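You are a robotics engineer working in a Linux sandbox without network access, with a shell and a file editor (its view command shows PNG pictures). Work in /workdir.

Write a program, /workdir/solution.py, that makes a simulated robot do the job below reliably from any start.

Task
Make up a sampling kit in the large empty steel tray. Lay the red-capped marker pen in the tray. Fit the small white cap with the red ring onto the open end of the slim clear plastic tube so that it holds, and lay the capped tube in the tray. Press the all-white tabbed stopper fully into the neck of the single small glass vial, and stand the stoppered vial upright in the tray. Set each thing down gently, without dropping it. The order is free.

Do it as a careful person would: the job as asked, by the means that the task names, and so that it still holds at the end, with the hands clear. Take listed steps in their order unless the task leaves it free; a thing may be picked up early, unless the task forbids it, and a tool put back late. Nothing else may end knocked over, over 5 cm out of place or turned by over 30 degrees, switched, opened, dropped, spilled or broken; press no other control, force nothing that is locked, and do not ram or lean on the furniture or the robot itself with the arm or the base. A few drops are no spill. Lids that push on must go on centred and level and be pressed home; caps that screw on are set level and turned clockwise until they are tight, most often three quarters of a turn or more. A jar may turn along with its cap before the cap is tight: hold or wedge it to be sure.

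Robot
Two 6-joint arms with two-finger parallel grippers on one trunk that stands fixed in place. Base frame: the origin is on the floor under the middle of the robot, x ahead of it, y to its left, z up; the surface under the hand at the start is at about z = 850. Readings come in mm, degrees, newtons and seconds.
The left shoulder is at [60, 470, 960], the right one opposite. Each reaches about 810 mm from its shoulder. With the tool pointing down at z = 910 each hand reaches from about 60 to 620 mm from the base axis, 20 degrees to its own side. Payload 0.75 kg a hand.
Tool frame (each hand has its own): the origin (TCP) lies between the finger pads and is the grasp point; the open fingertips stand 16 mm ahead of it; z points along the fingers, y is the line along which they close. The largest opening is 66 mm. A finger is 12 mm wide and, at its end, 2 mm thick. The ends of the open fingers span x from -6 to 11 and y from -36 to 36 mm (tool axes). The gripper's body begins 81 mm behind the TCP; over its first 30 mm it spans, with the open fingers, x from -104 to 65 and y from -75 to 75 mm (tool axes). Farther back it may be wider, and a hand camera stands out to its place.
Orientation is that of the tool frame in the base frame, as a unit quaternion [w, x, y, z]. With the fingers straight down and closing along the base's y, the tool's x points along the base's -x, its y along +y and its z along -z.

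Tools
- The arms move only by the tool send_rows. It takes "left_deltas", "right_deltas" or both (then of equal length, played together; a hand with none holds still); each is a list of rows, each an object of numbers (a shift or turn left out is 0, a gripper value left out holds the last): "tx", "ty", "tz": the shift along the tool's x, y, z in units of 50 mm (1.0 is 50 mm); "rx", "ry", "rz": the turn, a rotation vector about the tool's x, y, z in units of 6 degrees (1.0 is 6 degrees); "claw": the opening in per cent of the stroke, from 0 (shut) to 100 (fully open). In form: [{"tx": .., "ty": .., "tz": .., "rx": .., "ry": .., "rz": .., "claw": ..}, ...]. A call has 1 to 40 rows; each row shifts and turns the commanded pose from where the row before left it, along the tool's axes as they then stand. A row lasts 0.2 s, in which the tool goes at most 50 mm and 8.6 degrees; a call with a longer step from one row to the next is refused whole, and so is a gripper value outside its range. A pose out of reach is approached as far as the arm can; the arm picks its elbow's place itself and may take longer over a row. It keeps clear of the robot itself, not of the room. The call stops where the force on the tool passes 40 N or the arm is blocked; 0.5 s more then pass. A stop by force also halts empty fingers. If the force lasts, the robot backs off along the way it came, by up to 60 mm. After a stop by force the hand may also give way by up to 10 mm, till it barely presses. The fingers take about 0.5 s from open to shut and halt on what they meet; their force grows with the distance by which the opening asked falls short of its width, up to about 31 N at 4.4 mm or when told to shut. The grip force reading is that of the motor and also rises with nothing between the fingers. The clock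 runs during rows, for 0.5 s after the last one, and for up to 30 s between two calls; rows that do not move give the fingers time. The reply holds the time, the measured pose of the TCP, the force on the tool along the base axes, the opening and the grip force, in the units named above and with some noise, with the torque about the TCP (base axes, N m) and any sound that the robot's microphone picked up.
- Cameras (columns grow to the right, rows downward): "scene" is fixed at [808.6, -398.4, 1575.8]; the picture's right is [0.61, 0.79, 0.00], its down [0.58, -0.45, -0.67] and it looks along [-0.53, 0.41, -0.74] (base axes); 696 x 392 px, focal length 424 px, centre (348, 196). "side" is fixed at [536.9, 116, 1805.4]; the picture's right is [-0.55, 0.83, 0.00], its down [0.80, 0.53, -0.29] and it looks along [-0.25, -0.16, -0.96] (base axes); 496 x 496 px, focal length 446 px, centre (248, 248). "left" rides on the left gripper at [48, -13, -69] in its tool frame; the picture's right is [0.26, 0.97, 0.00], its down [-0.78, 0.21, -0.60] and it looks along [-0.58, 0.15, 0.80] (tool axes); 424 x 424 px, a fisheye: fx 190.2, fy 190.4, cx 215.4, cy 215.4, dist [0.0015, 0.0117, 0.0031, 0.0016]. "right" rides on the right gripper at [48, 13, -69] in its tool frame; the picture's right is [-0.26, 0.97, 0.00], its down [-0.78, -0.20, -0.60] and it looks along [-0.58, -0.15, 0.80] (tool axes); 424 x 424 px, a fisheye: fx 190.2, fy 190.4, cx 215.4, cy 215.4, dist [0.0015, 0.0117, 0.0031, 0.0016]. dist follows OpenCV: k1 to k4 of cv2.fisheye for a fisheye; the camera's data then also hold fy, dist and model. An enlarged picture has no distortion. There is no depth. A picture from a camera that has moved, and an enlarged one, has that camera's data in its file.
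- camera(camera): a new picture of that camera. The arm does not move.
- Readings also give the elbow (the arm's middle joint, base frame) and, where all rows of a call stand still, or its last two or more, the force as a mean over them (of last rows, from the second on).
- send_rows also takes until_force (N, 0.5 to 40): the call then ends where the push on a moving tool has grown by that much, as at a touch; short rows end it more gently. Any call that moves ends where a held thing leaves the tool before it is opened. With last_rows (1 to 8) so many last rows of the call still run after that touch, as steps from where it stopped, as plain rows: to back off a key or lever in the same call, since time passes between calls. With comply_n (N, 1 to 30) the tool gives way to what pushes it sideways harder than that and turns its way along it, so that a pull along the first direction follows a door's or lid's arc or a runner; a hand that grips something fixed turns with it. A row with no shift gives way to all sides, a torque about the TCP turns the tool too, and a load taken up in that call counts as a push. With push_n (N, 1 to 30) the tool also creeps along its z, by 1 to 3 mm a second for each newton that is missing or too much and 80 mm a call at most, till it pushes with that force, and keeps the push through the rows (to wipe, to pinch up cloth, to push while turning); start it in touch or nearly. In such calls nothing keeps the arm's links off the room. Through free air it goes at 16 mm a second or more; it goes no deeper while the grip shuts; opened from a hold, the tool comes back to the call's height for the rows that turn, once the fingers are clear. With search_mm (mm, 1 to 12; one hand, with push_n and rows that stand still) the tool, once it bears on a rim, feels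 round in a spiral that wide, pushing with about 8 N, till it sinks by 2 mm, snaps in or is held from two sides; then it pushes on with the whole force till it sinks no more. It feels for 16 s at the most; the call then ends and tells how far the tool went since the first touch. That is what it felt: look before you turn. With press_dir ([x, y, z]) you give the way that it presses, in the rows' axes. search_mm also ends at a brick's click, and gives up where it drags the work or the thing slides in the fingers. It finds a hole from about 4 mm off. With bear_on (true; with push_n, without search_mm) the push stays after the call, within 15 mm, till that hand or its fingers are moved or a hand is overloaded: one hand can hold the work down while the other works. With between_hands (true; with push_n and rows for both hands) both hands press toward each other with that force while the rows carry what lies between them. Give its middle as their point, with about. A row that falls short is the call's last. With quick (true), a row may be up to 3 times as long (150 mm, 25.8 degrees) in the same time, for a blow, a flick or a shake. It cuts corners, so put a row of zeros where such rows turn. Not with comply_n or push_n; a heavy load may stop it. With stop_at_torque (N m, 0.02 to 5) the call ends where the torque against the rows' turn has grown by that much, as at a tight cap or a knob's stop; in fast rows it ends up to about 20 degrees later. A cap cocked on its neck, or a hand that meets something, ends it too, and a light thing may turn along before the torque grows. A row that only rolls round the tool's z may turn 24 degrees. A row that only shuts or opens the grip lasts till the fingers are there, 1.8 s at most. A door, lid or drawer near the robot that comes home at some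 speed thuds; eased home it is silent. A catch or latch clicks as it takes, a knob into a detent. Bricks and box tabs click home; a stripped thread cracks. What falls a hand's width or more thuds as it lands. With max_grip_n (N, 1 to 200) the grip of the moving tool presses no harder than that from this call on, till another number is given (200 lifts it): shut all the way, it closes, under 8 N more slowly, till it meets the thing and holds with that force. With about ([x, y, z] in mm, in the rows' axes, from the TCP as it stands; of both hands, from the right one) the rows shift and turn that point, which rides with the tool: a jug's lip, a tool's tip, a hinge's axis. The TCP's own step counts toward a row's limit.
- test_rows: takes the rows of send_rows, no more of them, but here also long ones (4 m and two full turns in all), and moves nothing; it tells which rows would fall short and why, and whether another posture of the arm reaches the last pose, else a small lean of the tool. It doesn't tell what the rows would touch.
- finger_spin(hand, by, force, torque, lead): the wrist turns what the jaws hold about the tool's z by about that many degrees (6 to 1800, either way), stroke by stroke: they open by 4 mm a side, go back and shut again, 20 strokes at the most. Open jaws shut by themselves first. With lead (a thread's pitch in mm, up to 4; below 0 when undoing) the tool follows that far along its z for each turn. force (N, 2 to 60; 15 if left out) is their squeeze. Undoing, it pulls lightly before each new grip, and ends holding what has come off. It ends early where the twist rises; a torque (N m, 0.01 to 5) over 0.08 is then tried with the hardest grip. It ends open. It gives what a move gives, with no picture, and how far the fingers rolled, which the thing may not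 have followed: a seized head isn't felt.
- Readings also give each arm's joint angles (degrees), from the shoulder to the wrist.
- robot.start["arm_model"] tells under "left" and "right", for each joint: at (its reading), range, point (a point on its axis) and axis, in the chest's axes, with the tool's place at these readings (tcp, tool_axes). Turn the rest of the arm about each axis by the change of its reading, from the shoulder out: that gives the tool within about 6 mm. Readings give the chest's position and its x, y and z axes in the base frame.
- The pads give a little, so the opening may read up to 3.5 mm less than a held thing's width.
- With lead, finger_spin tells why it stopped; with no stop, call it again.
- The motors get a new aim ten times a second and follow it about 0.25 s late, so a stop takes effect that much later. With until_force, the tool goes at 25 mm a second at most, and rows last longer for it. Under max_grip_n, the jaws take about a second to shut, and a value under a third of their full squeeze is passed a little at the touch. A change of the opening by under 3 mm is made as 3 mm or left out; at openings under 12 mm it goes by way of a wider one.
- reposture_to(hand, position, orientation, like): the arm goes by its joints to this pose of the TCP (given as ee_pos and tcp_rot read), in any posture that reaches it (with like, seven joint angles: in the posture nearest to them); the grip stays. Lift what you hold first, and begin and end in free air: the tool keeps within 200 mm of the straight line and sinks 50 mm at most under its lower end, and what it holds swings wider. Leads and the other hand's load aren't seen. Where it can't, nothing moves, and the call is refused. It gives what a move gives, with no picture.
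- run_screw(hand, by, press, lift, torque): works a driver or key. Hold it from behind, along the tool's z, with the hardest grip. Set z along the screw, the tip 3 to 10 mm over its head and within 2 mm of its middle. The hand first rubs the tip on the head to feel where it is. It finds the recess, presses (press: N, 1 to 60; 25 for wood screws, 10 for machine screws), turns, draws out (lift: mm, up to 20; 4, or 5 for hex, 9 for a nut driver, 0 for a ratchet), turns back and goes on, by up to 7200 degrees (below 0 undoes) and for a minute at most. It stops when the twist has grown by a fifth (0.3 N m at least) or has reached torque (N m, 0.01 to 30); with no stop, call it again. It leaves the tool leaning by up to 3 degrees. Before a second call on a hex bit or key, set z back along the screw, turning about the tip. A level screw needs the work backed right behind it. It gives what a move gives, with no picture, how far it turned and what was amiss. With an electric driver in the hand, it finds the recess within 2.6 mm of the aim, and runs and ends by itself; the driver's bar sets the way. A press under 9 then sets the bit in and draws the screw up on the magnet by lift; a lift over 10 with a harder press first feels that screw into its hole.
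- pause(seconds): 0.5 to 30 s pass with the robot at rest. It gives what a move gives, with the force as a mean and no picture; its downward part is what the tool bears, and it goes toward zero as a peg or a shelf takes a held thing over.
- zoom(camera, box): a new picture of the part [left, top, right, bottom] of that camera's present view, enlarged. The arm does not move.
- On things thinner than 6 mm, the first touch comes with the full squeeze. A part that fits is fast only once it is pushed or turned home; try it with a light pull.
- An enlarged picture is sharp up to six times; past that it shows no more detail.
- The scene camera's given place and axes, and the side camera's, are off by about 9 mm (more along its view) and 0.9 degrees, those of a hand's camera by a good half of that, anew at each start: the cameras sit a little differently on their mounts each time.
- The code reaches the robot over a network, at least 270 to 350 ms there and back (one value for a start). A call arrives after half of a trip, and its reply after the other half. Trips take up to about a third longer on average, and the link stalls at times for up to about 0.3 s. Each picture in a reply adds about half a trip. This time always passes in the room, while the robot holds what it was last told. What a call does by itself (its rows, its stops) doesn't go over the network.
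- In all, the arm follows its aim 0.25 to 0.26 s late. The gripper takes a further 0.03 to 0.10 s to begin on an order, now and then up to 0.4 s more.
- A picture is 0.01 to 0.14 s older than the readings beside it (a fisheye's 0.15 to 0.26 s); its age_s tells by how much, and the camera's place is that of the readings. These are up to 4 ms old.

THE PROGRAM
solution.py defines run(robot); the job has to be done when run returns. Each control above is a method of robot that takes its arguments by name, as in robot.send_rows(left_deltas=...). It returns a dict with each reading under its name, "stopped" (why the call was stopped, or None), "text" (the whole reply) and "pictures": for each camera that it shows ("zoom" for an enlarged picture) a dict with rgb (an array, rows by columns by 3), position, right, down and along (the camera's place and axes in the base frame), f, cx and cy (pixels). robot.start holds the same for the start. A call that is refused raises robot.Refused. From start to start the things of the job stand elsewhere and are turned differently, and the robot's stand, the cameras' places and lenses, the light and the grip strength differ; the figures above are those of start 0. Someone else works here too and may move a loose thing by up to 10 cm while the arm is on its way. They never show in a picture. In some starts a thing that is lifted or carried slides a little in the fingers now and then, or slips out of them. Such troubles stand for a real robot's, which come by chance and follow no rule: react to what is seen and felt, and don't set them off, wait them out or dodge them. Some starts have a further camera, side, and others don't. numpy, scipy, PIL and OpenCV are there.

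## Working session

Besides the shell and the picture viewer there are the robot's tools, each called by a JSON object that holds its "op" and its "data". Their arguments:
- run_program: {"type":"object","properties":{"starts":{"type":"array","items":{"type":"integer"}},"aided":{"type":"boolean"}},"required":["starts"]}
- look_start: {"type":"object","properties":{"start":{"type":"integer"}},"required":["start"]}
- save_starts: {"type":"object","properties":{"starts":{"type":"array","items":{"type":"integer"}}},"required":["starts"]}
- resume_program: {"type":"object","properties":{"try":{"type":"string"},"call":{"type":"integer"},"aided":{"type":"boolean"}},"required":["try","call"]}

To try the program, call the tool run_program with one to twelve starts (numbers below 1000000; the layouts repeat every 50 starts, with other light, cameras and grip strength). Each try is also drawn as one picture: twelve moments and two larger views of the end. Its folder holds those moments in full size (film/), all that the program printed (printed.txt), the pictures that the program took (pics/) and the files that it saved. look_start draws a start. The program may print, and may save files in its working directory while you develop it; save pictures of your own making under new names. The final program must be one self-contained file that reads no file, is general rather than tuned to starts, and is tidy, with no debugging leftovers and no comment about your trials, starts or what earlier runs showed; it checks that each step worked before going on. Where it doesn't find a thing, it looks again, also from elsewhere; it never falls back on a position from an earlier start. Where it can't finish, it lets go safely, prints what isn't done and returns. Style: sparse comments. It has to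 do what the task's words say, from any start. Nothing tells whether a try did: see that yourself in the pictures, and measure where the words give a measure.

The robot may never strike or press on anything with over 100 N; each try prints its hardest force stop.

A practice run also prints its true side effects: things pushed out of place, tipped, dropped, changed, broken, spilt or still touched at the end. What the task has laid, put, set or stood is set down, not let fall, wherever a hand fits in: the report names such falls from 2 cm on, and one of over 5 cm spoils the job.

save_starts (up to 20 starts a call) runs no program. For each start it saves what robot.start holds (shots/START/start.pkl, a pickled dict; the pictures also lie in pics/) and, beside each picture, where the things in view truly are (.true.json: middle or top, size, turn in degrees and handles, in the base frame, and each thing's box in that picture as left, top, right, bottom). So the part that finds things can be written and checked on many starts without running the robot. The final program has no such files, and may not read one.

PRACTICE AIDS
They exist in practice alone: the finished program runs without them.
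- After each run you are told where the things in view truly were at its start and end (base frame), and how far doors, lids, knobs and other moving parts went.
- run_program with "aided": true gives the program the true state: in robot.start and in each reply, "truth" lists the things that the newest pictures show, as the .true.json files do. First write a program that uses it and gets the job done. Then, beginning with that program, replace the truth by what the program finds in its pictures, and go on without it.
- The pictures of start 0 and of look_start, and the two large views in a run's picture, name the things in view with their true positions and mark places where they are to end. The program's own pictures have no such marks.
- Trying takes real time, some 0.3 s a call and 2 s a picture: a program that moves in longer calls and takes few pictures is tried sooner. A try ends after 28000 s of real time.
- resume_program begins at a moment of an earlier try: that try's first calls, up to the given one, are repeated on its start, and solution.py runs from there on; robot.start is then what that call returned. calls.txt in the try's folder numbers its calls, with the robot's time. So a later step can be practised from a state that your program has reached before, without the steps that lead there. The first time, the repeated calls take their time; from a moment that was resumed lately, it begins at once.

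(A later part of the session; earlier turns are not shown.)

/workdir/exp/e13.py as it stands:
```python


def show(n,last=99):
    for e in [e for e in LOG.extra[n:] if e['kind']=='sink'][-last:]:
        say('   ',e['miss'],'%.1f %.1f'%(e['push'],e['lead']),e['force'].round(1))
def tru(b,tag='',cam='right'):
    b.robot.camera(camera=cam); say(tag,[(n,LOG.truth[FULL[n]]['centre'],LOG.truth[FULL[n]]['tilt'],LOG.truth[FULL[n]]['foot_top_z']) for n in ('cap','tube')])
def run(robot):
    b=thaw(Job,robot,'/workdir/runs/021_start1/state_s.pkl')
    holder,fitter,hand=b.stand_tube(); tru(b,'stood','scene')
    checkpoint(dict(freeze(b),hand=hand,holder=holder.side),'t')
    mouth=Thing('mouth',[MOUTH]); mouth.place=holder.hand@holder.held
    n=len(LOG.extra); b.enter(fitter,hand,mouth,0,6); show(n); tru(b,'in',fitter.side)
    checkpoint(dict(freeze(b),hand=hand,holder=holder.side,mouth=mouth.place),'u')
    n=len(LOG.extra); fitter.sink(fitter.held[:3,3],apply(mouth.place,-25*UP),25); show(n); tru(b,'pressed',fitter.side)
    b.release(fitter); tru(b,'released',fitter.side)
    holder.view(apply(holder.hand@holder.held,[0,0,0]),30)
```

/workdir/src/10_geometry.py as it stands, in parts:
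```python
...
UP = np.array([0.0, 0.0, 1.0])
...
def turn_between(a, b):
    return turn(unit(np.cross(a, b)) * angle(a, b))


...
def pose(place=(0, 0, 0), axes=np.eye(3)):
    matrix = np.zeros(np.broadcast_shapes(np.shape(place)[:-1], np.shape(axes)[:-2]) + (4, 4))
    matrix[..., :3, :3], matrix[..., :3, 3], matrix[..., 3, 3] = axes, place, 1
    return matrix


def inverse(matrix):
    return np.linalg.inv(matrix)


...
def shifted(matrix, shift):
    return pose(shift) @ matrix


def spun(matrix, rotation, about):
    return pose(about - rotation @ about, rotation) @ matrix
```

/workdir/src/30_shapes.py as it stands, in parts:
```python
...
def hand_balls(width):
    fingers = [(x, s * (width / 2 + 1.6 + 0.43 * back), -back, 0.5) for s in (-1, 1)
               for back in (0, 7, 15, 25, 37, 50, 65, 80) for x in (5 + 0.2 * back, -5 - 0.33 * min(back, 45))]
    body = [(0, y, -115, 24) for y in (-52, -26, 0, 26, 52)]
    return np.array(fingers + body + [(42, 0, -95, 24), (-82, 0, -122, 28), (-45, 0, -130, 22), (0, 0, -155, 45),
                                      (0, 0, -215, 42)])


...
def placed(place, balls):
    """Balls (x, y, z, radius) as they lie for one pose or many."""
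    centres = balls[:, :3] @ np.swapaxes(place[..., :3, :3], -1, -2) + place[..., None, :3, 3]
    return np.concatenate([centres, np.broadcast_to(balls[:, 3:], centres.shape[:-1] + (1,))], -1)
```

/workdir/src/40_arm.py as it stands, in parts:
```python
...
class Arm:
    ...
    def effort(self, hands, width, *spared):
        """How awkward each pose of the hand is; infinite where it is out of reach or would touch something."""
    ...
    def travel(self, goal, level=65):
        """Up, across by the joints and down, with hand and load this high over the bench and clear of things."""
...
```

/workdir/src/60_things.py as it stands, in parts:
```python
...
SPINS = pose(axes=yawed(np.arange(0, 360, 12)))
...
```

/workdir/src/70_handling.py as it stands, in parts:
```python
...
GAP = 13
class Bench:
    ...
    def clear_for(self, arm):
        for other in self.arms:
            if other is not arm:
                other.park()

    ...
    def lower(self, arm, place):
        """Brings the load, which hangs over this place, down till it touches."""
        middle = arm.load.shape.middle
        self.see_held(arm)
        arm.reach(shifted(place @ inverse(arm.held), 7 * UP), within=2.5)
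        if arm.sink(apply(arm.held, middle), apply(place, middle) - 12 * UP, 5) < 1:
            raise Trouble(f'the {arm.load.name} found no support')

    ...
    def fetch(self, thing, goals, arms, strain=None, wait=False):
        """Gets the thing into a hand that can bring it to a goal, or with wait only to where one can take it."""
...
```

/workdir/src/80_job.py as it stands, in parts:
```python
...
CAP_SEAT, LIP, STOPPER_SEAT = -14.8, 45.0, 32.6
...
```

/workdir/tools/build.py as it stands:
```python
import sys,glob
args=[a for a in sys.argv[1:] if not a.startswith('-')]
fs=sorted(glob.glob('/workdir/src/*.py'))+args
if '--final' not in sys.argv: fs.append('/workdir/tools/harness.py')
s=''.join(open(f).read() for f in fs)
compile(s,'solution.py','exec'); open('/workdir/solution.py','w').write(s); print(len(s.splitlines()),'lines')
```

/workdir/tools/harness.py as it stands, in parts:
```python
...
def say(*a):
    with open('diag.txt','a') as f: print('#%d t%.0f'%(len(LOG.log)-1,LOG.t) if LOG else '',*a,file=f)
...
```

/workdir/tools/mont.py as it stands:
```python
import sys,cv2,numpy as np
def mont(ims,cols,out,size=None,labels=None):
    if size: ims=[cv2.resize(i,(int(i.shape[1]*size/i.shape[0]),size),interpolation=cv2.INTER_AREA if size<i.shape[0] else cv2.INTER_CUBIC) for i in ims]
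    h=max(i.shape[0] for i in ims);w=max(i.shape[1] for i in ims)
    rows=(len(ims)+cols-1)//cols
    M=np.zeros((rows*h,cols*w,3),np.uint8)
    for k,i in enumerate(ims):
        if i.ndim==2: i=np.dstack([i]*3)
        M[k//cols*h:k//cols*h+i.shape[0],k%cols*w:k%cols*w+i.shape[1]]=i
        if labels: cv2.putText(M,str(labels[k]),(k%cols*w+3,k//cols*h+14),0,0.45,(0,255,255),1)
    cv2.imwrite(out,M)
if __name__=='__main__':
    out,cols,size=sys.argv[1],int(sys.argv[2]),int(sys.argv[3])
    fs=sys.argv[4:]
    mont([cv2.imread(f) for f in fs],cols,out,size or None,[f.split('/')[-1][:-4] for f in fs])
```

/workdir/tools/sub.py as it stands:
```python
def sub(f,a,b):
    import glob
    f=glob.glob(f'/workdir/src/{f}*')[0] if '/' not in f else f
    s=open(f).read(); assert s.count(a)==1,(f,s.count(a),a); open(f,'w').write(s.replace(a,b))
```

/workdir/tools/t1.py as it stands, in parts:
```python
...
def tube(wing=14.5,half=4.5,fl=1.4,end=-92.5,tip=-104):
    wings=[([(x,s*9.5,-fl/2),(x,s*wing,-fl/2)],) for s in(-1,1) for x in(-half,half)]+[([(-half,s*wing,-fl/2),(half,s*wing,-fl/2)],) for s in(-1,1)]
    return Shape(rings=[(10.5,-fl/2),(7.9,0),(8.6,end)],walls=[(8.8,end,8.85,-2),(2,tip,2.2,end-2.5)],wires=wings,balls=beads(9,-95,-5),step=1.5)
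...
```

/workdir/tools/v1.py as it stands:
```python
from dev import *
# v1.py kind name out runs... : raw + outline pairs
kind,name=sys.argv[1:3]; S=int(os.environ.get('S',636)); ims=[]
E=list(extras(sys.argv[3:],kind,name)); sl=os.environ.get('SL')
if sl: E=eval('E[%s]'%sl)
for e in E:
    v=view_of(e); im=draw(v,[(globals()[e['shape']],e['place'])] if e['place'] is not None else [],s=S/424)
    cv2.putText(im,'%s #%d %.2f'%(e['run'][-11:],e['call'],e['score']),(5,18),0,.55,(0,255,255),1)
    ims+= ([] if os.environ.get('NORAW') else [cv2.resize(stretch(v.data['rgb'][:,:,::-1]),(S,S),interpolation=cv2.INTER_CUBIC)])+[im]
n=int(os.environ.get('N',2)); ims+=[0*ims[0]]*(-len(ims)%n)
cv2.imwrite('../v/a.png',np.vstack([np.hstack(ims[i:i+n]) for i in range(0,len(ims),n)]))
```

```bash
cd /workdir; cat runs/022_start1/diag.txt; ls runs
```

```text
#0 t278 plan tube 1.4 left [271.  70. 856.] tilt 14 -> [299. -76. 931.] tilt 75 True
#0 t278 plan cap 0.0 right [249. -52. 868.] tilt 0 -> [ 358. -132.  956.] tilt 0 True
#0 t278 plan tube 2.6 left [294.  70. 855.] tilt 1 -> [294.  14. 855.] tilt 1 False
#0 t278 plan cap 0.2 left [250. -53. 868.] tilt 12 -> [301.  65. 956.] tilt 12 True
#0 t278 plan cap 0.0 right [249. -52. 868.] tilt 0 -> [ 358. -132.  956.] tilt 0 True
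#0 t278 plan tube 1.5 left [271.  70. 856.] tilt 14 -> [311. -75. 931.] tilt 75 True
#5 t296 look l tube (10,) 0.40 moved [-0.8 -0.9  1.4] err [ 1.  -3.3  2.1] tilt 89.1/89
#8 t301 look l tube (5,) 0.41 moved [ 0.2 -0.4 -3.8] err [ 1.2 -3.7 -1.7] tilt 89.0/89
#12 t309 held l tube w17.1 0.44 moved [ 0.2  0.7 -0.7] [ 0.3  0.4 -1. ] err [ 0.2 -4.3 -1.8] tilt 89.1/89
#12 t309 plan tube 1.0 left False -> [310. -76. 930.] tilt 75 True
#12 t309 plan cap inf right [249. -52. 868.] tilt 0 -> [307. -74. 956.] tilt 0 True
#12 t309 Traceback (most recent call last):
  File "solution.py", line 1235, in run
    try: _run(robot)
         ~~~~^^^^^^^
  File "solution.py", line 1145, in run
    holder,fitter,hand=b.stand_tube(); tru(b,'stood','scene')
                       ~~~~~~~~~~~~^^
  File "solution.py", line 1131, in stand_tube
    _, hand = self.fetch(cap, seats, [fitter])
              ~~~~~~~~~~^^^^^^^^^^^^^^^^^^^^^^
  File "solution.py", line 1076, in fetch
    raise Trouble(f'no way to move the {thing.name}')
<run_path>.Trouble: no way to move the cap

#12 t309 end; cpu 6
003_start1
004_start1
005_start0
005_start11
006_start13
007_start0
007_start1
007_start2
007_start3
007_start4
007_start5
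008_start0
008_start5
009_start5
010_start0
010_start16
010_start2
010_start7
011_start0
011_start16
011_start2
011_start21
011_start4
011_start7
012_start0
012_start1
012_start2
012_start3
013_start1
014_start1
014_start2
014_start3
015_start1
016_start1
017_start1
018_start1
019_start1
020_start1
021_start1
022_start1
```

View /workdir/start0/pics/000_left.png

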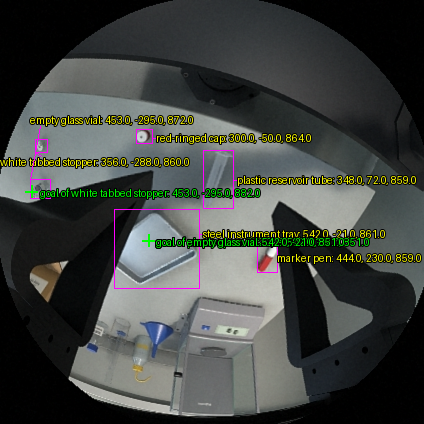

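```bash
cd /workdir && cat shots/0/pics/000_scene.true.json | head -120; cat runs/021_start1/diag.txt
```

```text
{"time_s": 0.0, "things": [{"name": "marker pen", "centre": [444.0, 230.0, 859.0], "size": [135.0, 20.0, 18.0], "yaw": 2.0, "tilt": 0, "foot_top_z": [850.0, 868.0], "box": [450, 169, 501, 207]}, {"name": "steel instrument tray", "top": [542.0, -21.0, 851.0], "size": [196.0, 116.0], "yaw": -36.0}, {"name": "plastic reservoir tube", "centre": [348.0, 72.0, 859.0], "size": [29.0, 21.0, 104.0], "yaw": -91.0, "tilt": 89, "foot_top_z": [845.0, 874.0], "box": [378, 177, 410, 209]}, {"name": "white tabbed stopper", "centre": [356.0, -288.0, 860.0], "size": [20.0, 20.0, 20.0], "yaw": 42.0, "tilt": 0, "foot_top_z": [850.0, 870.0], "box": [251, 273, 261, 286]}, {"name": "vial neck", "top": [453.0, -295.0, 882.0], "size": [14.0, 14.0], "yaw": -68.0}, {"name": "empty glass vial", "centre": [453.0, -295.0, 872.0], "size": [24.0, 24.0, 45.0], "yaw": -68.0, "tilt": 0, "foot_top_z": [850.0, 895.0], "box": [271, 306, 287, 329]}, {"name": "red-ringed cap", "centre": [300.0, -50.0, 864.0], "size": [18.0, 18.0, 28.0], "yaw": -90.0, "tilt": 0, "foot_top_z": [850.0, 878.0], "box": [335, 198, 343, 211]}, {"name": "steel instrument tray", "centre": [542.0, -21.0, 861.0], "size": [207.0, 127.0, 22.0], "yaw": -36.0, "tilt": 0, "foot_top_z": [850.0, 872.0], "box": [389, 228, 470, 326]}]}#8 t251 look r vial (24,) 0.87 moved [ 3.8 -2.1 -2.2] err [ 0.2 -2.6 -1.8] tilt 0.5/0
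#10 t254 look r stopper (24,) 0.74 moved [ 3.8 -2.4 -1.3] err [-0.1 -1.8 -1.3] tilt 0.0/0
#11 t254 look r stopper (4,) 0.70 moved [ 0.   0.2 -0.2] err [-0.  -1.6 -1.5] tilt 0.1/0
#13 t259 look r cap (24,) 0.70 moved [ 1.6 -3.6  1.1] err [-0.5 -2.1  1.1] tilt 0.2/0
#17 t272 look l marker (24,) 0.72 moved [-0.5 -3.1 -2.9] err [ 2.2 -5.2 -2.9] tilt 90.0/0
#19 t277 look l tube (24,) 0.56 moved [ 1.6 -3.6  0.1] err [ 1.8 -2.3  0.7] tilt 88.9/89
#19 t277 CHECKPOINT s
#19 t277 plan tube 1.4 left [271.  70. 856.] tilt 14 -> [299. -76. 931.] tilt 75 True
#19 t277 plan cap 0.0 right [249. -52. 868.] tilt 0 -> [ 358. -132.  956.] tilt 0 True
#19 t277 plan tube 2.6 left [294.  70. 855.] tilt 1 -> [294.  14. 855.] tilt 1 False
#19 t277 plan cap 0.2 left [250. -53. 868.] tilt 12 -> [301.  65. 956.] tilt 12 True
#19 t277 plan cap 0.0 right [249. -52. 868.] tilt 0 -> [ 358. -132.  956.] tilt 0 True
#19 t277 plan tube 1.5 left [271.  70. 856.] tilt 14 -> [311. -75. 931.] tilt 75 True
#24 t297 look l tube (10,) 0.42 moved [-0.2 -1.4 -3.7] err [ 1.5 -3.8 -3. ] tilt 89.0/89
#24 t297 Traceback (most recent call last):
  File "solution.py", line 1237, in run
    try: _run(robot)
         ~~~~^^^^^^^
  File "solution.py", line 1147, in run
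    holder,fitter,hand=b.stand_tube(); tru(b,'stood','scene')
                       ~~~~~~~~~~~~^^
  File "solution.py", line 1127, in stand_tube
    _, hold = self.fetch(tube, self.stands(fitter), [holder], near_mouth)
              ~~~~~~~~~~^^^^^^^^^^^^^^^^^^^^^^^^^^^^^^^^^^^^^^^^^^^^^^^^^
  File "solution.py", line 1075, in fetch
    self.take(arm, thing, start)
    ~~~~~~~~~^^^^^^^^^^^^^^^^^^^
  File "solution.py", line 1032, in take
    self.confirm(arm, thing, 10)
    ~~~~~~~~~~~~^^^^^^^^^^^^^^^^
  File "solution.py", line 926, in confirm
    raise Trouble(f'the {thing.name} is not where it was')
<run_path>.Trouble: the tube is not where it was

#24 t297 end; cpu 28
```

```bash
cd /workdir && python3 - <<'E'
import sys; sys.path.insert(0,'tools')
from sub import sub
sub('80','''        stand = hold @ holder.held
        fitter.beside = placed(hold, hand_balls(tube.width))
        seats = pose(stand[:3, 3] + CAP_SEAT * UP)[None], np.zeros(1)
        _, hand = self.fetch(cap, seats, [fitter])
        self.clear_for(holder)
        holder.travel(shifted(hold, 30 * UP), 30)
        self.lower(holder, spun(stand, turn_between(stand[:3, 2], UP), stand[:3, 3]))
        return holder, fitter, hand
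''','''        stand = hold @ holder.held
        seat = pose(stand[:3, 3] + CAP_SEAT * UP)
        self.fetch(cap, (seat[None], np.zeros(1)), [fitter])
        self.clear_for(holder)
        holder.travel(shifted(hold, 30 * UP), 30)
        self.lower(holder, spun(stand, turn_between(stand[:3, 2], UP), stand[:3, 3]))
        fitter.beside = placed(holder.hand, hand_balls(tube.width))
        hands = seat @ SPINS @ inverse(fitter.held)
        costs = fitter.effort(hands, cap.width + GAP)
        say('spins',costs)
        return holder, fitter, hands[costs.argmin()]
''')
E
python3 tools/build.py exp/e13.py
```

```text
1240 lines
```

{"op": "resume_program", "data": {"try": "021_start1", "call": 79, "aided": true}}

```text
start 1: the program ran to its end; ended at 586 s after 154 calls; force stops 0; side effects: reservoir is still touched; picture: runs/023_start1/film.png
truly, at the start (base frame, mm): marker pen middle [455.0, 56.0, 859.0], turned 164.0 degrees; steel instrument tray top [512.0, -124.0, 851.0], turned 54.0 degrees; plastic reservoir tube middle [298.0, 72.0, 859.0], turned -91.0 degrees; white tabbed stopper middle [267.0, -150.0, 860.0], turned 154.0 degrees; vial neck top [361.0, -216.0, 882.0], turned 41.0 degrees; empty glass vial middle [361.0, -216.0, 872.0], turned 41.0 degrees; red-ringed cap middle [250.0, -50.0, 864.0], turned -90.0 degrees; steel instrument tray middle [512.0, -124.0, 861.0], turned 54.0 degrees
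truly, at the end (base frame, mm): marker pen middle [455.0, 56.0, 859.0], turned 164.0 degrees; steel instrument tray top [512.0, -124.0, 851.0], turned 54.0 degrees; plastic reservoir tube middle [305.0, -74.0, 902.0], turned 97.0 degrees; white tabbed stopper middle [267.0, -150.0, 860.0], turned 154.0 degrees; vial neck top [361.0, -216.0, 882.0], turned 41.0 degrees; empty glass vial middle [361.0, -216.0, 872.0], turned 41.0 degrees; red-ringed cap middle [354.0, 39.0, 864.0], turned -68.0 degrees; steel instrument tray middle [512.0, -124.0, 861.0], turned 54.0 degrees
truly, parts that move: lab balance tare button slides from 0 (shut) to 2 (open) mm: -0 at the start, -0 to -0 on the way, -0 at the end
```

```bash
cd /workdir && cat runs/023_start1/diag.txt
```

```text
#0 t278 plan tube 1.4 left [271.  70. 856.] tilt 14 -> [299. -76. 931.] tilt 75 True
#0 t278 plan cap 0.0 right [249. -52. 868.] tilt 0 -> [ 358. -132.  956.] tilt 0 True
#0 t278 plan tube 2.6 left [294.  70. 855.] tilt 1 -> [294.  14. 855.] tilt 1 False
#0 t278 plan cap 0.2 left [250. -53. 868.] tilt 12 -> [301.  65. 956.] tilt 12 True
#0 t278 plan cap 0.0 right [249. -52. 868.] tilt 0 -> [ 358. -132.  956.] tilt 0 True
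#0 t278 plan tube 1.5 left [271.  70. 856.] tilt 14 -> [311. -75. 931.] tilt 75 True
#5 t296 look l tube (10,) 0.42 moved [-1.3 -1.   0.5] err [ 0.5 -3.3  1.2] tilt 89.0/89
#8 t301 look l tube (5,) 0.40 moved [ 0.5 -0.2 -0.8] err [ 1.  -3.6  0.4] tilt 89.0/89
#13 t310 held l tube w16.9 0.46 moved [1.3 0.4 0.2] [ 0.  -1.1 -0.2] err [ 1.9 -3.4 -1.2] tilt 87.7/89
#13 t310 plan tube 0.9 left False -> [312. -75. 932.] tilt 74 True
#13 t310 plan cap 0.0 right [249. -52. 868.] tilt 0 -> [307. -74. 956.] tilt 0 True
#18 t330 look r cap (10,) 0.71 moved [ 0.2 -0.3 -0.2] err [-0.3 -2.4  1. ] tilt 0.4/0
#21 t335 look r cap (5,) 0.64 moved [-0.2 -0.   0.1] err [-0.5 -2.5  1. ] tilt 0.5/0
#25 t342 held r cap w16.5 0.66 moved [0.4 0.1 0.4] [-0.8  0.3 -0.3] err [ 0.3 -1.8  0.5] tilt 1.0/0
#25 t342 plan cap 0.0 right False -> [308. -73. 956.] tilt 1 True
#29 t357 held l tube w16.9 0.21 moved [-2.9 -0.3 -1.7] [ 0.5  3.5 -1. ] err [-0.9 -2.6  1.7] tilt 3.4/1
#50 t398 sink l 5 left 11.1 n 19 miss [-0.32  0.97] max 1.2 push 5.2 [  1.9 -10.   10.9]
#50 t398 spins [ inf  inf  inf  inf  inf  inf 1.29  inf  inf  inf  inf  inf  inf  inf  inf  inf  inf  inf  inf  inf 3.13 1.13  inf  inf  inf  inf  inf  inf 3.56 3.58]
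#51 t398 stood [('cap', [266.0, -393.0, 1066.0], 1, [1051.0, 1080.0]), ('tube', [306.0, -73.0, 902.0], 1, [850.0, 954.0])]
#51 t398 CHECKPOINT t
#55 t409 held r cap w16.5 0.76 moved [ 0.   0.  -0.3] [ 0.5 -0.  -0. ] err [ 0.3 -3.7  0. ] tilt 0.3/1
#56 t409 look r mouth (10,) 0.52 moved [-1.  -3.   3.1] err [ 0.  -4.   0.4] tilt 1.0/1
#58 t413 held r cap w16.5 0.46 moved [-1.7  0.  -0.4] [  1.4 -12.6   0.1] err [ 1.6 -5.   0.7] tilt 12.1/1
#59 t413 look r mouth (4,) 0.53 moved [ 0.1 -0.2 -0.4] err [ 0.1 -4.2 -0. ] tilt 1.0/1
#82 t458 sink r 6 left 5.0 n 23 miss [0.27 0.39] max 1.3 push 6.4 [-5.8 -9.1  3.4]
#85 t463 held r cap w16.5 0.48 moved [-4.3 -0.8  1.8] [  0.7 -14.    0.1] err [ 3.3 -8.7 -2.1] tilt 13.6/12
#86 t463 look r mouth (10,) 0.61 moved [  3.5 -11.2  -0. ] err [  4.6 -15.4   2. ] tilt 1.0/1
#88 t467 held r cap w16.5 0.53 moved [ 0.   0.1 -0.2] [ 0.1 -0.8  0.1] err [ 2.5 -7.3 -3.5] tilt 1.3/26
#89 t467 look r mouth (4,) 0.42 moved [ 1.  -2.3  2.9] err [  5.6 -17.7   3.9] tilt 1.0/1
#105 t498 sink r 6 left 0.1 n 16 miss [-0.32 -0.6 ] max 1.2 push 0.0 [-10.9 -10.5  -2.7]
#105 t498     [ -2.75   2.3  -13.98] 0.0 -8.7 [5.7 8.9 4. ]
#105 t498     [ -2.72   3.49 -14.22] 0.0 -7.2 [-2.9 -5.  -4.9]
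#105 t498     [ -2.91   1.15 -14.33] 0.0 -6.4 [4.4 5.3 2.6]
#105 t498     [ -0.91   1.15 -14.26] 0.0 -5.4 [-0.6 -1.9 -1.8]
#105 t498     [ -1.03   0.89 -14.35] 0.0 -4.5 [-1.2 -1.6 -0.2]
#105 t498     [ -1.05  -0.08 -14.64] 0.0 -4.3 [0.9 0.6 1.2]
#105 t498     [ -0.03   0.64 -14.56] 0.0 -2.8 [-5.4 -8.8 -5.1]
#105 t498     [ -0.06  -0.8  -14.84] 0.0 -1.7 [-2.3 -4.1 -0.5]
#105 t498     [  0.51  -0.91 -14.81] 0.0 -0.2 [-1.6 -3.1  1.1]
#105 t498     [ -0.44  -1.71 -14.72] 0.0 -0.9 [-2.3 -3.4  1.3]
#105 t498     [ -0.32  -1.34 -14.33] 0.0 -0.5 [-1.3 -2.2  1.2]
#105 t498     [  0.45   0.48 -13.79] 0.0 -0.4 [-5.  -7.7 -0.8]
#105 t498     [  1.     0.16 -13.02] 0.7 0.7 [-3.1 -2.9  3.1]
#105 t498     [  0.38   0.85 -11.29] 0.0 1.7 [-0.4 -1.1  4. ]
#105 t498     [ 0.02  0.81 -9.9 ] 0.0 1.6 [-1.9 -3.8  1.8]
#105 t498     [ 0.75  1.04 -7.46] 0.0 0.2 [-10.4 -15.5  -5.7]
#105 t498     [ 0.09 -0.02 -7.37] 0.0 -0.2 [-4.3 -5.9  0.6]
#105 t498     [-0.32 -0.38 -6.96] 1.0 1.1 [-3.1 -3.8  2.7]
#105 t498     [-0.47 -1.02 -6.41] 2.7 2.9 [1.8 3.  7.5]
#105 t498     [-0.36 -0.91 -5.31] 3.7 3.9 [-1.  -0.2  4.6]
#105 t498     [ 0.18  0.08 -5.24] 4.5 4.7 [-7.8 -9.9  0.1]
#105 t498     [ 0.17  0.24 -5.02] 5.2 5.4 [ 2.6  4.6 10.7]
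#105 t498     [ 0.27  0.39 -5.03] 6.4 6.6 [-5.8 -9.1  3.4]
#105 t498     [ -0.56  -2.29 -10.83] 0.0 -8.8 [-4.7 -4.4 -4.5]
#105 t498     [  0.66   0.12 -11.  ] 0.0 -7.9 [-3.8 -2.7 -3. ]
#105 t498     [  0.26  -0.43 -10.98] 0.0 -6.2 [4.9 4.9 3.3]
#105 t498     [ -0.22  -0.51 -10.89] 0.0 -4.7 [-0.7 -0.8  0.3]
#105 t498     [ -0.62  -0.21 -10.89] 0.0 -3.3 [-7.6 -5.7 -2. ]
#105 t498     [ -0.5    0.37 -10.7 ] 0.0 -1.7 [-5.3 -4.7 -0.2]
#105 t498     [ -0.58   0.17 -10.  ] 0.0 -0.5 [0.6 0.9 4.4]
#105 t498     [-0.04  0.59 -7.2 ] 0.0 -2.8 [-5.2 -4.6  0.6]
#105 t498     [-0.98  0.06 -6.9 ] 2.0 -0.7 [1.4 1.3 4.7]
#105 t498     [-0.56  1.05 -5.73] 0.0 0.0 [ 0.5 -0.2  3.8]
#105 t498     [ 0.15  0.29 -4.91] 0.0 0.4 [4.3 2.8 5.2]
#105 t498     [ 0.35  0.29 -4.42] 1.8 2.3 [-2.8 -2.3  2.4]
#105 t498     [ 0.53  0.76 -1.42] 0.0 0.3 [-8.2 -7.4 -1.1]
#105 t498     [ 0.35  0.32 -0.72] 0.0 0.1 [-11.   -9.9  -2.5]
#105 t498     [-0.03 -0.29 -0.31] 0.0 -0.3 [-11.3 -10.5  -2.6]
#105 t498     [-0.32 -0.6  -0.11] 0.0 -0.9 [-10.9 -10.5  -2.7]
#106 t498 in [('cap', [307.0, -84.0, 971.0], 26, [953.0, 989.0]), ('tube', [306.0, -74.0, 903.0], 1, [851.0, 955.0])]
#106 t498 CHECKPOINT u
#149 t580 sink r 25 left 4.1 n 43 miss [0.65 0.6 ] max 1.9 push 25.5 [-4.3 -7.4 27.6]
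#149 t580     [  0.39   0.33 -19.31] 0.0 -8.9 [4.4 4.9 1.7]
#149 t580     [  0.31   0.47 -19.11] 0.0 -6.9 [2.9 3.1 0.9]
#149 t580     [  0.41   0.63 -19.12] 0.0 -5.2 [-0.5 -0.2 -0. ]
#149 t580     [  0.18   0.49 -19.3 ] 0.0 -3.6 [-1.2 -0.4  0.7]
#149 t580     [ -0.29   0.11 -19.2 ] 0.0 -1.7 [-6.  -5.4 -1.2]
#149 t580     [ -0.78  -0.09 -18.99] 0.0 -0.9 [-2.2 -1.3  1.8]
#149 t580     [ -0.87   0.09 -18.79] 0.0 -0.4 [-0.7 -0.2  3.8]
#149 t580     [ -0.57   0.28 -18.6 ] 1.2 1.2 [-10.5 -10.   -2.1]
#149 t580     [ -0.46   0.25 -18.6 ] 3.0 3.0 [-6.2 -5.2  1.1]
#149 t580     [ -0.45   0.21 -17.7 ] 0.0 3.4 [-4.2 -3.   3.8]
#149 t580     [ -0.86  -0.7  -17.48] 0.5 3.9 [-4.8 -5.6  4.9]
#149 t580     [ -0.48  -1.12 -17.37] 1.2 4.6 [-9.3 -8.1  2.9]
#149 t580     [ -0.28  -0.88 -17.27] 1.9 5.3 [-3.7 -3.6  7. ]
#149 t580     [  0.13  -0.91 -16.97] 3.0 6.4 [-9.1 -9.1  5. ]
#149 t580     [  0.61  -0.47 -16.88] 3.6 7.0 [-6.4 -5.2  7.2]
#149 t580     [  0.6   -0.56 -16.78] 4.7 8.1 [-1.2 -1.1 13. ]
#149 t580     [  0.7   -0.6  -16.77] 6.3 9.8 [-4.1 -3.1 11.9]
#149 t580     [  0.8   -0.58 -16.57] 7.4 10.8 [ 3.7  3.8 18.6]
#149 t580     [  0.81  -0.48 -16.48] 8.7 12.1 [ 1.9  2.8 19.9]
#149 t580     [  0.81  -0.43 -16.17] 10.2 13.6 [ 4.7  5.3 22.7]
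#149 t580     [  0.83  -0.27 -15.97] 11.7 15.1 [ 3.2  3.5 22.5]
#149 t580     [  0.61   0.46 -15.87] 12.2 15.6 [-8.4 -5.9 17.7]
#149 t580     [  0.35   0.58 -15.19] 13.8 17.2 [ 2.2  2.2 24. ]
#149 t580     [-0.23  1.15 -9.34] 11.8 15.2 [-2.5  0.5 18.5]
#149 t580     [-0.14  1.22 -9.35] 12.7 16.1 [ 0.2  1.  19.9]
#149 t580     [-0.22  1.1  -9.24] 13.6 17.0 [ 3.3  2.  23.4]
#149 t580     [-0.33  0.95 -9.24] 14.6 18.0 [-8.4 -7.7 18.2]
#149 t580     [-0.43  0.95 -9.14] 15.7 19.1 [-3.  -2.9 21.9]
#149 t580     [-0.52  0.9  -9.14] 16.6 20.0 [-3.9 -5.2 21.6]
#149 t580     [-0.62  0.73 -9.13] 18.1 21.5 [-6.9 -7.  20.7]
#149 t580     [-0.8   0.66 -9.04] 18.9 22.3 [-4.6 -5.8 24. ]
#149 t580     [-1.21  0.42 -9.04] 19.1 22.5 [-8.4 -9.6 22.3]
#149 t580     [-1.21  0.26 -9.03] 19.9 23.3 [-4.9 -6.2 24.1]
#149 t580     [-1.3   0.16 -8.83] 20.6 24.0 [-1.4 -3.2 27.5]
#149 t580     [-1.39  0.39 -8.54] 21.6 25.0 [ 3.   0.  29.9]
#149 t580     [-1.35  0.71 -8.15] 22.0 25.4 [ 1.  -2.1 29.4]
#149 t580     [-1.63  0.71 -7.55] 22.0 25.4 [-4.8 -8.  25.8]
#149 t580     [-1.73  0.78 -7.46] 22.2 25.6 [-5.9 -9.  25.7]
#149 t580     [-1.43  1.   -7.27] 23.1 26.5 [-6.3 -9.1 25. ]
#149 t580     [-1.18  1.06 -6.19] 22.8 26.2 [ 1.  -3.7 26.7]
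#149 t580     [ 0.12  0.63 -5.2 ] 22.8 26.2 [-1.  -5.3 27. ]
#149 t580     [ 0.42  0.43 -4.9 ] 24.4 27.8 [-0.2 -4.5 28.6]
#149 t580     [ 0.65  0.6  -4.11] 25.5 28.9 [-4.3 -7.4 27.6]
#150 t580 pressed [('cap', [306.0, -82.0, 963.0], 58, [946.0, 980.0]), ('tube', [302.0, -75.0, 902.0], 2, [849.0, 955.0])]
#153 t584 released [('cap', [354.0, 39.0, 864.0], 180, [850.0, 878.0]), ('tube', [305.0, -74.0, 902.0], 2, [850.0, 955.0])]
#154 t584 end; cpu 11
```

View /workdir/runs/023_start1/film.png

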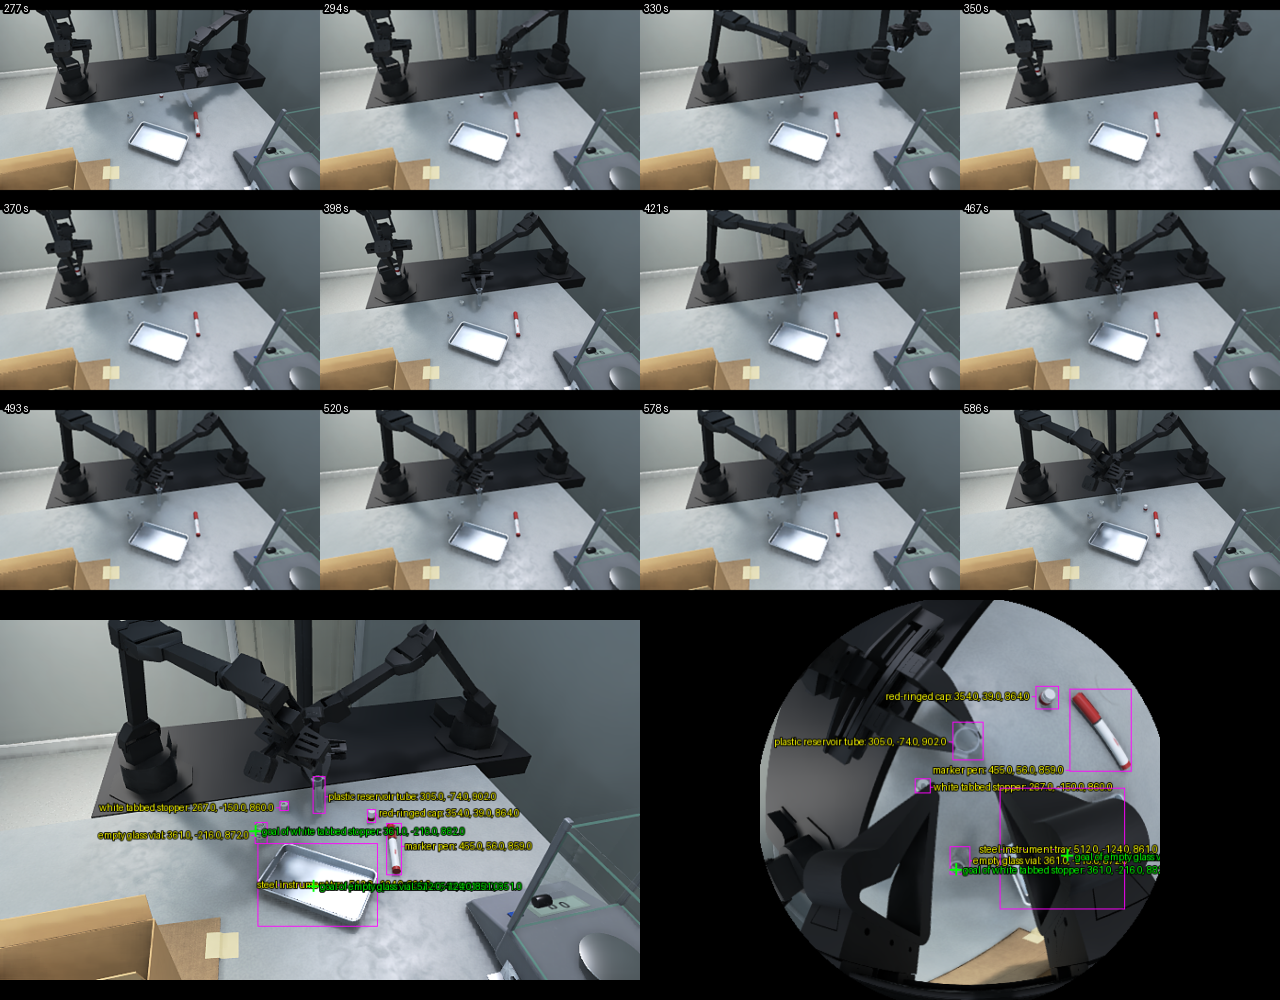

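```bash
cd /workdir/tools && S=500 N=4 SL=1:5 python3 v1.py held cap ../runs/023_start1 && cp ../v/a.png ../v/b.png && S=500 N=4 python3 v1.py look mouth ../runs/023_start1
```

```text
Traceback (most recent call last):
  File "/workdir/tools/v1.py", line 4, in <module>
    E=list(extras(sys.argv[3:],kind,name)); sl=os.environ.get('SL')
  File "/workdir/tools/dev.py", line 48, in extras
    L,P=run_pics(run); P=dict(P)
        ~~~~~~~~^^^^^
  File "/workdir/tools/dev.py", line 35, in run_pics
    assert len(idx)==len(fs),(len(idx),len(fs))
           ^^^^^^^^^^^^^^^^^
AssertionError: (20, 21)
```

View /workdir/v/b.png

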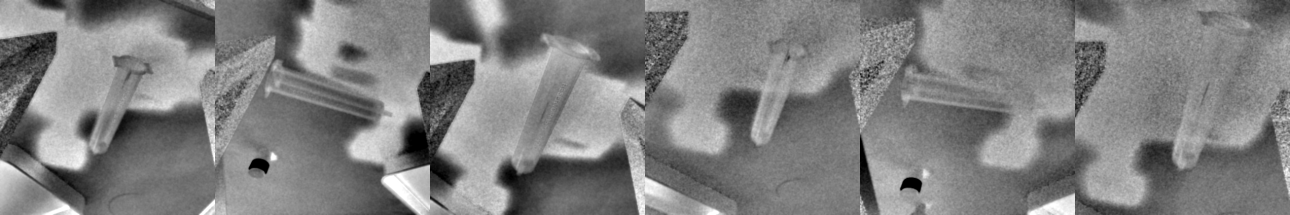

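View /workdir/v/a.png

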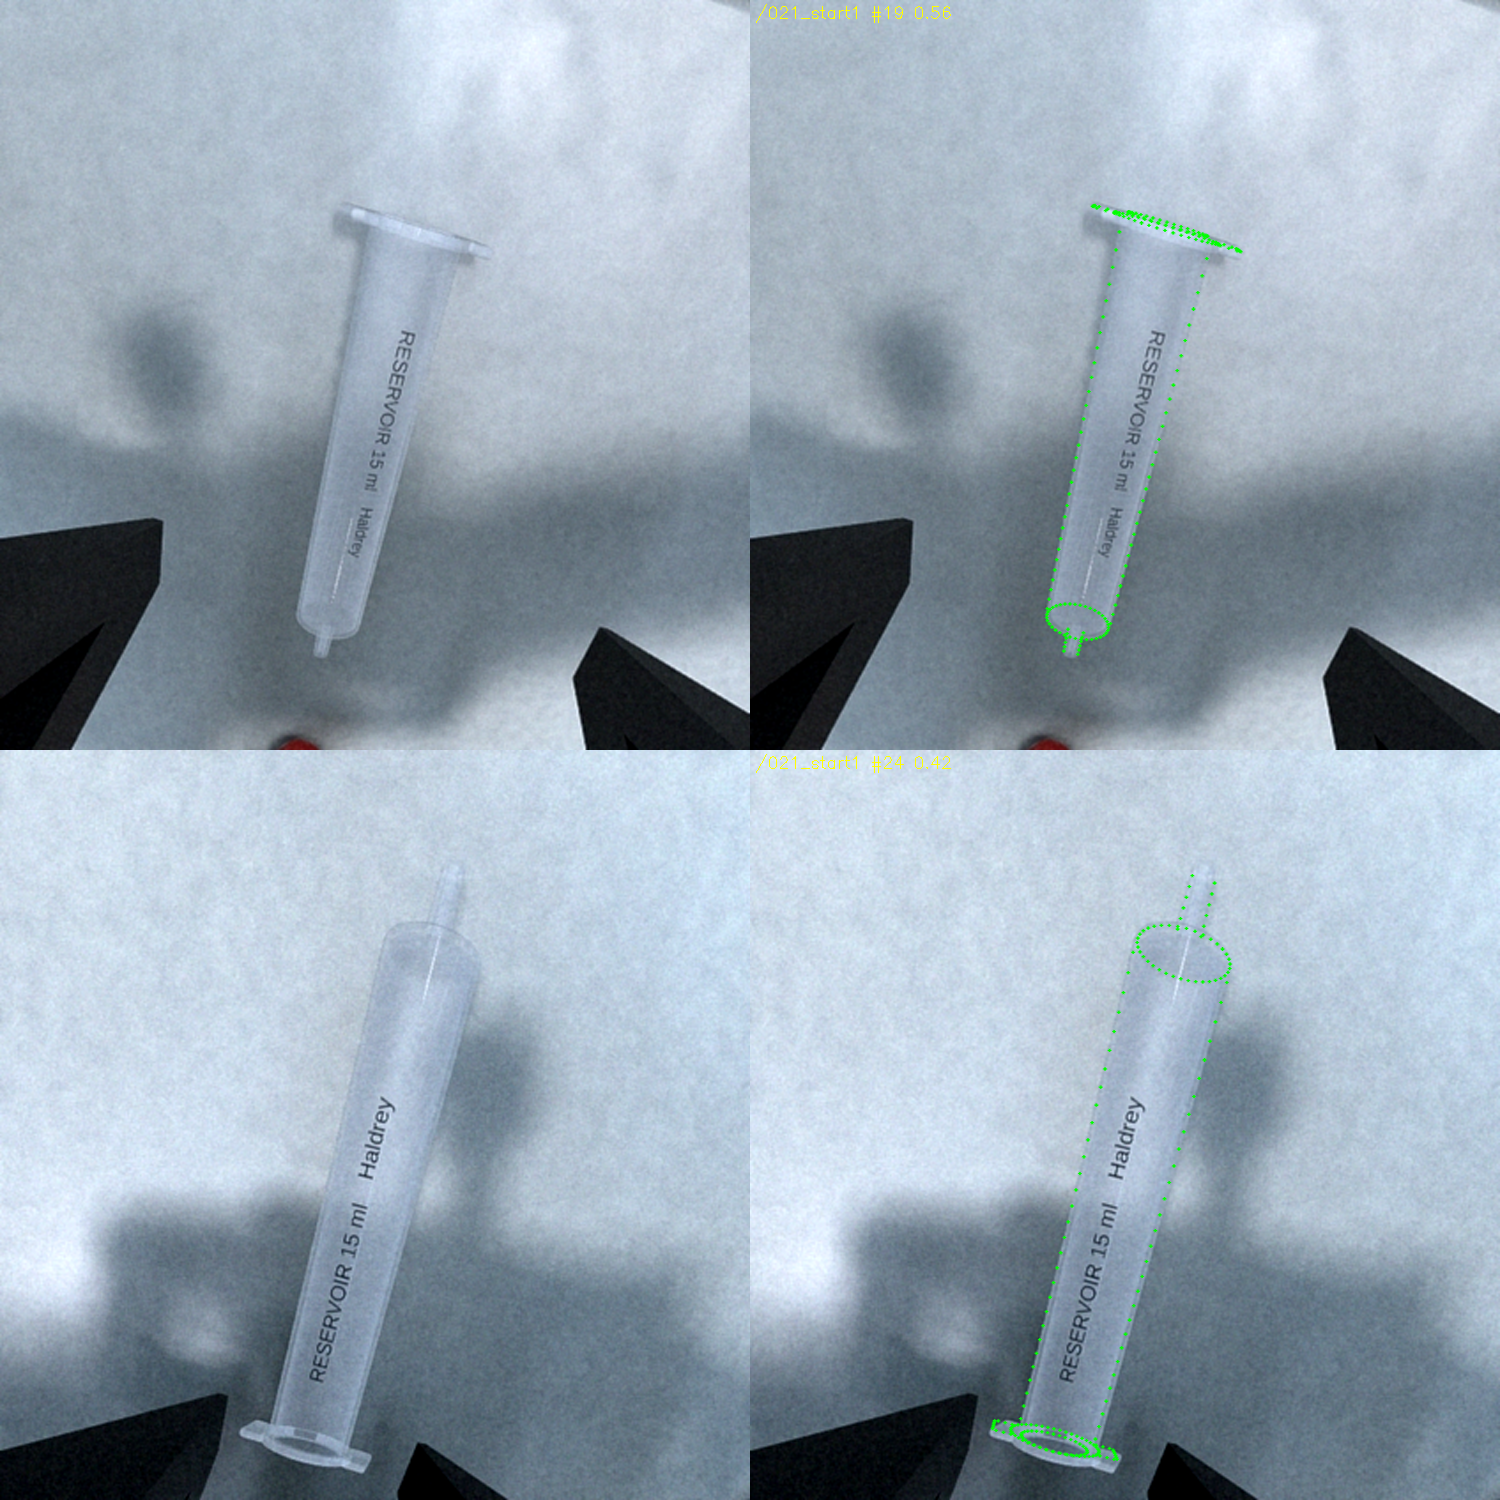

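```bash
cd /workdir && ls runs/023_start1/pics/*.png | xargs -n1 basename | tr '\n' ' '; sed -i 's/^    assert len(idx)==len(fs),(len(idx),len(fs))/    fs=fs[len(fs)-len(idx):]/' tools/dev.py; cd tools && S=500 N=4 SL=1:5 python3 v1.py held cap ../runs/023_start1 && cp ../v/a.png ../v/b.png && S=500 N=4 python3 v1.py look mouth ../runs/023_start1
```

```text
106_zoom.png 112_zoom.png 115_zoom.png 121_zoom.png 127_zoom.png 130_zoom.png 134_zoom.png 139_zoom.png 163_scene.png 167_zoom.png 168_zoom.png 170_zoom.png 171_zoom.png 199_zoom.png 200_zoom.png 203_zoom.png 204_zoom.png 222_right.png 269_right.png 272_right.png 273_zoom.png 
```

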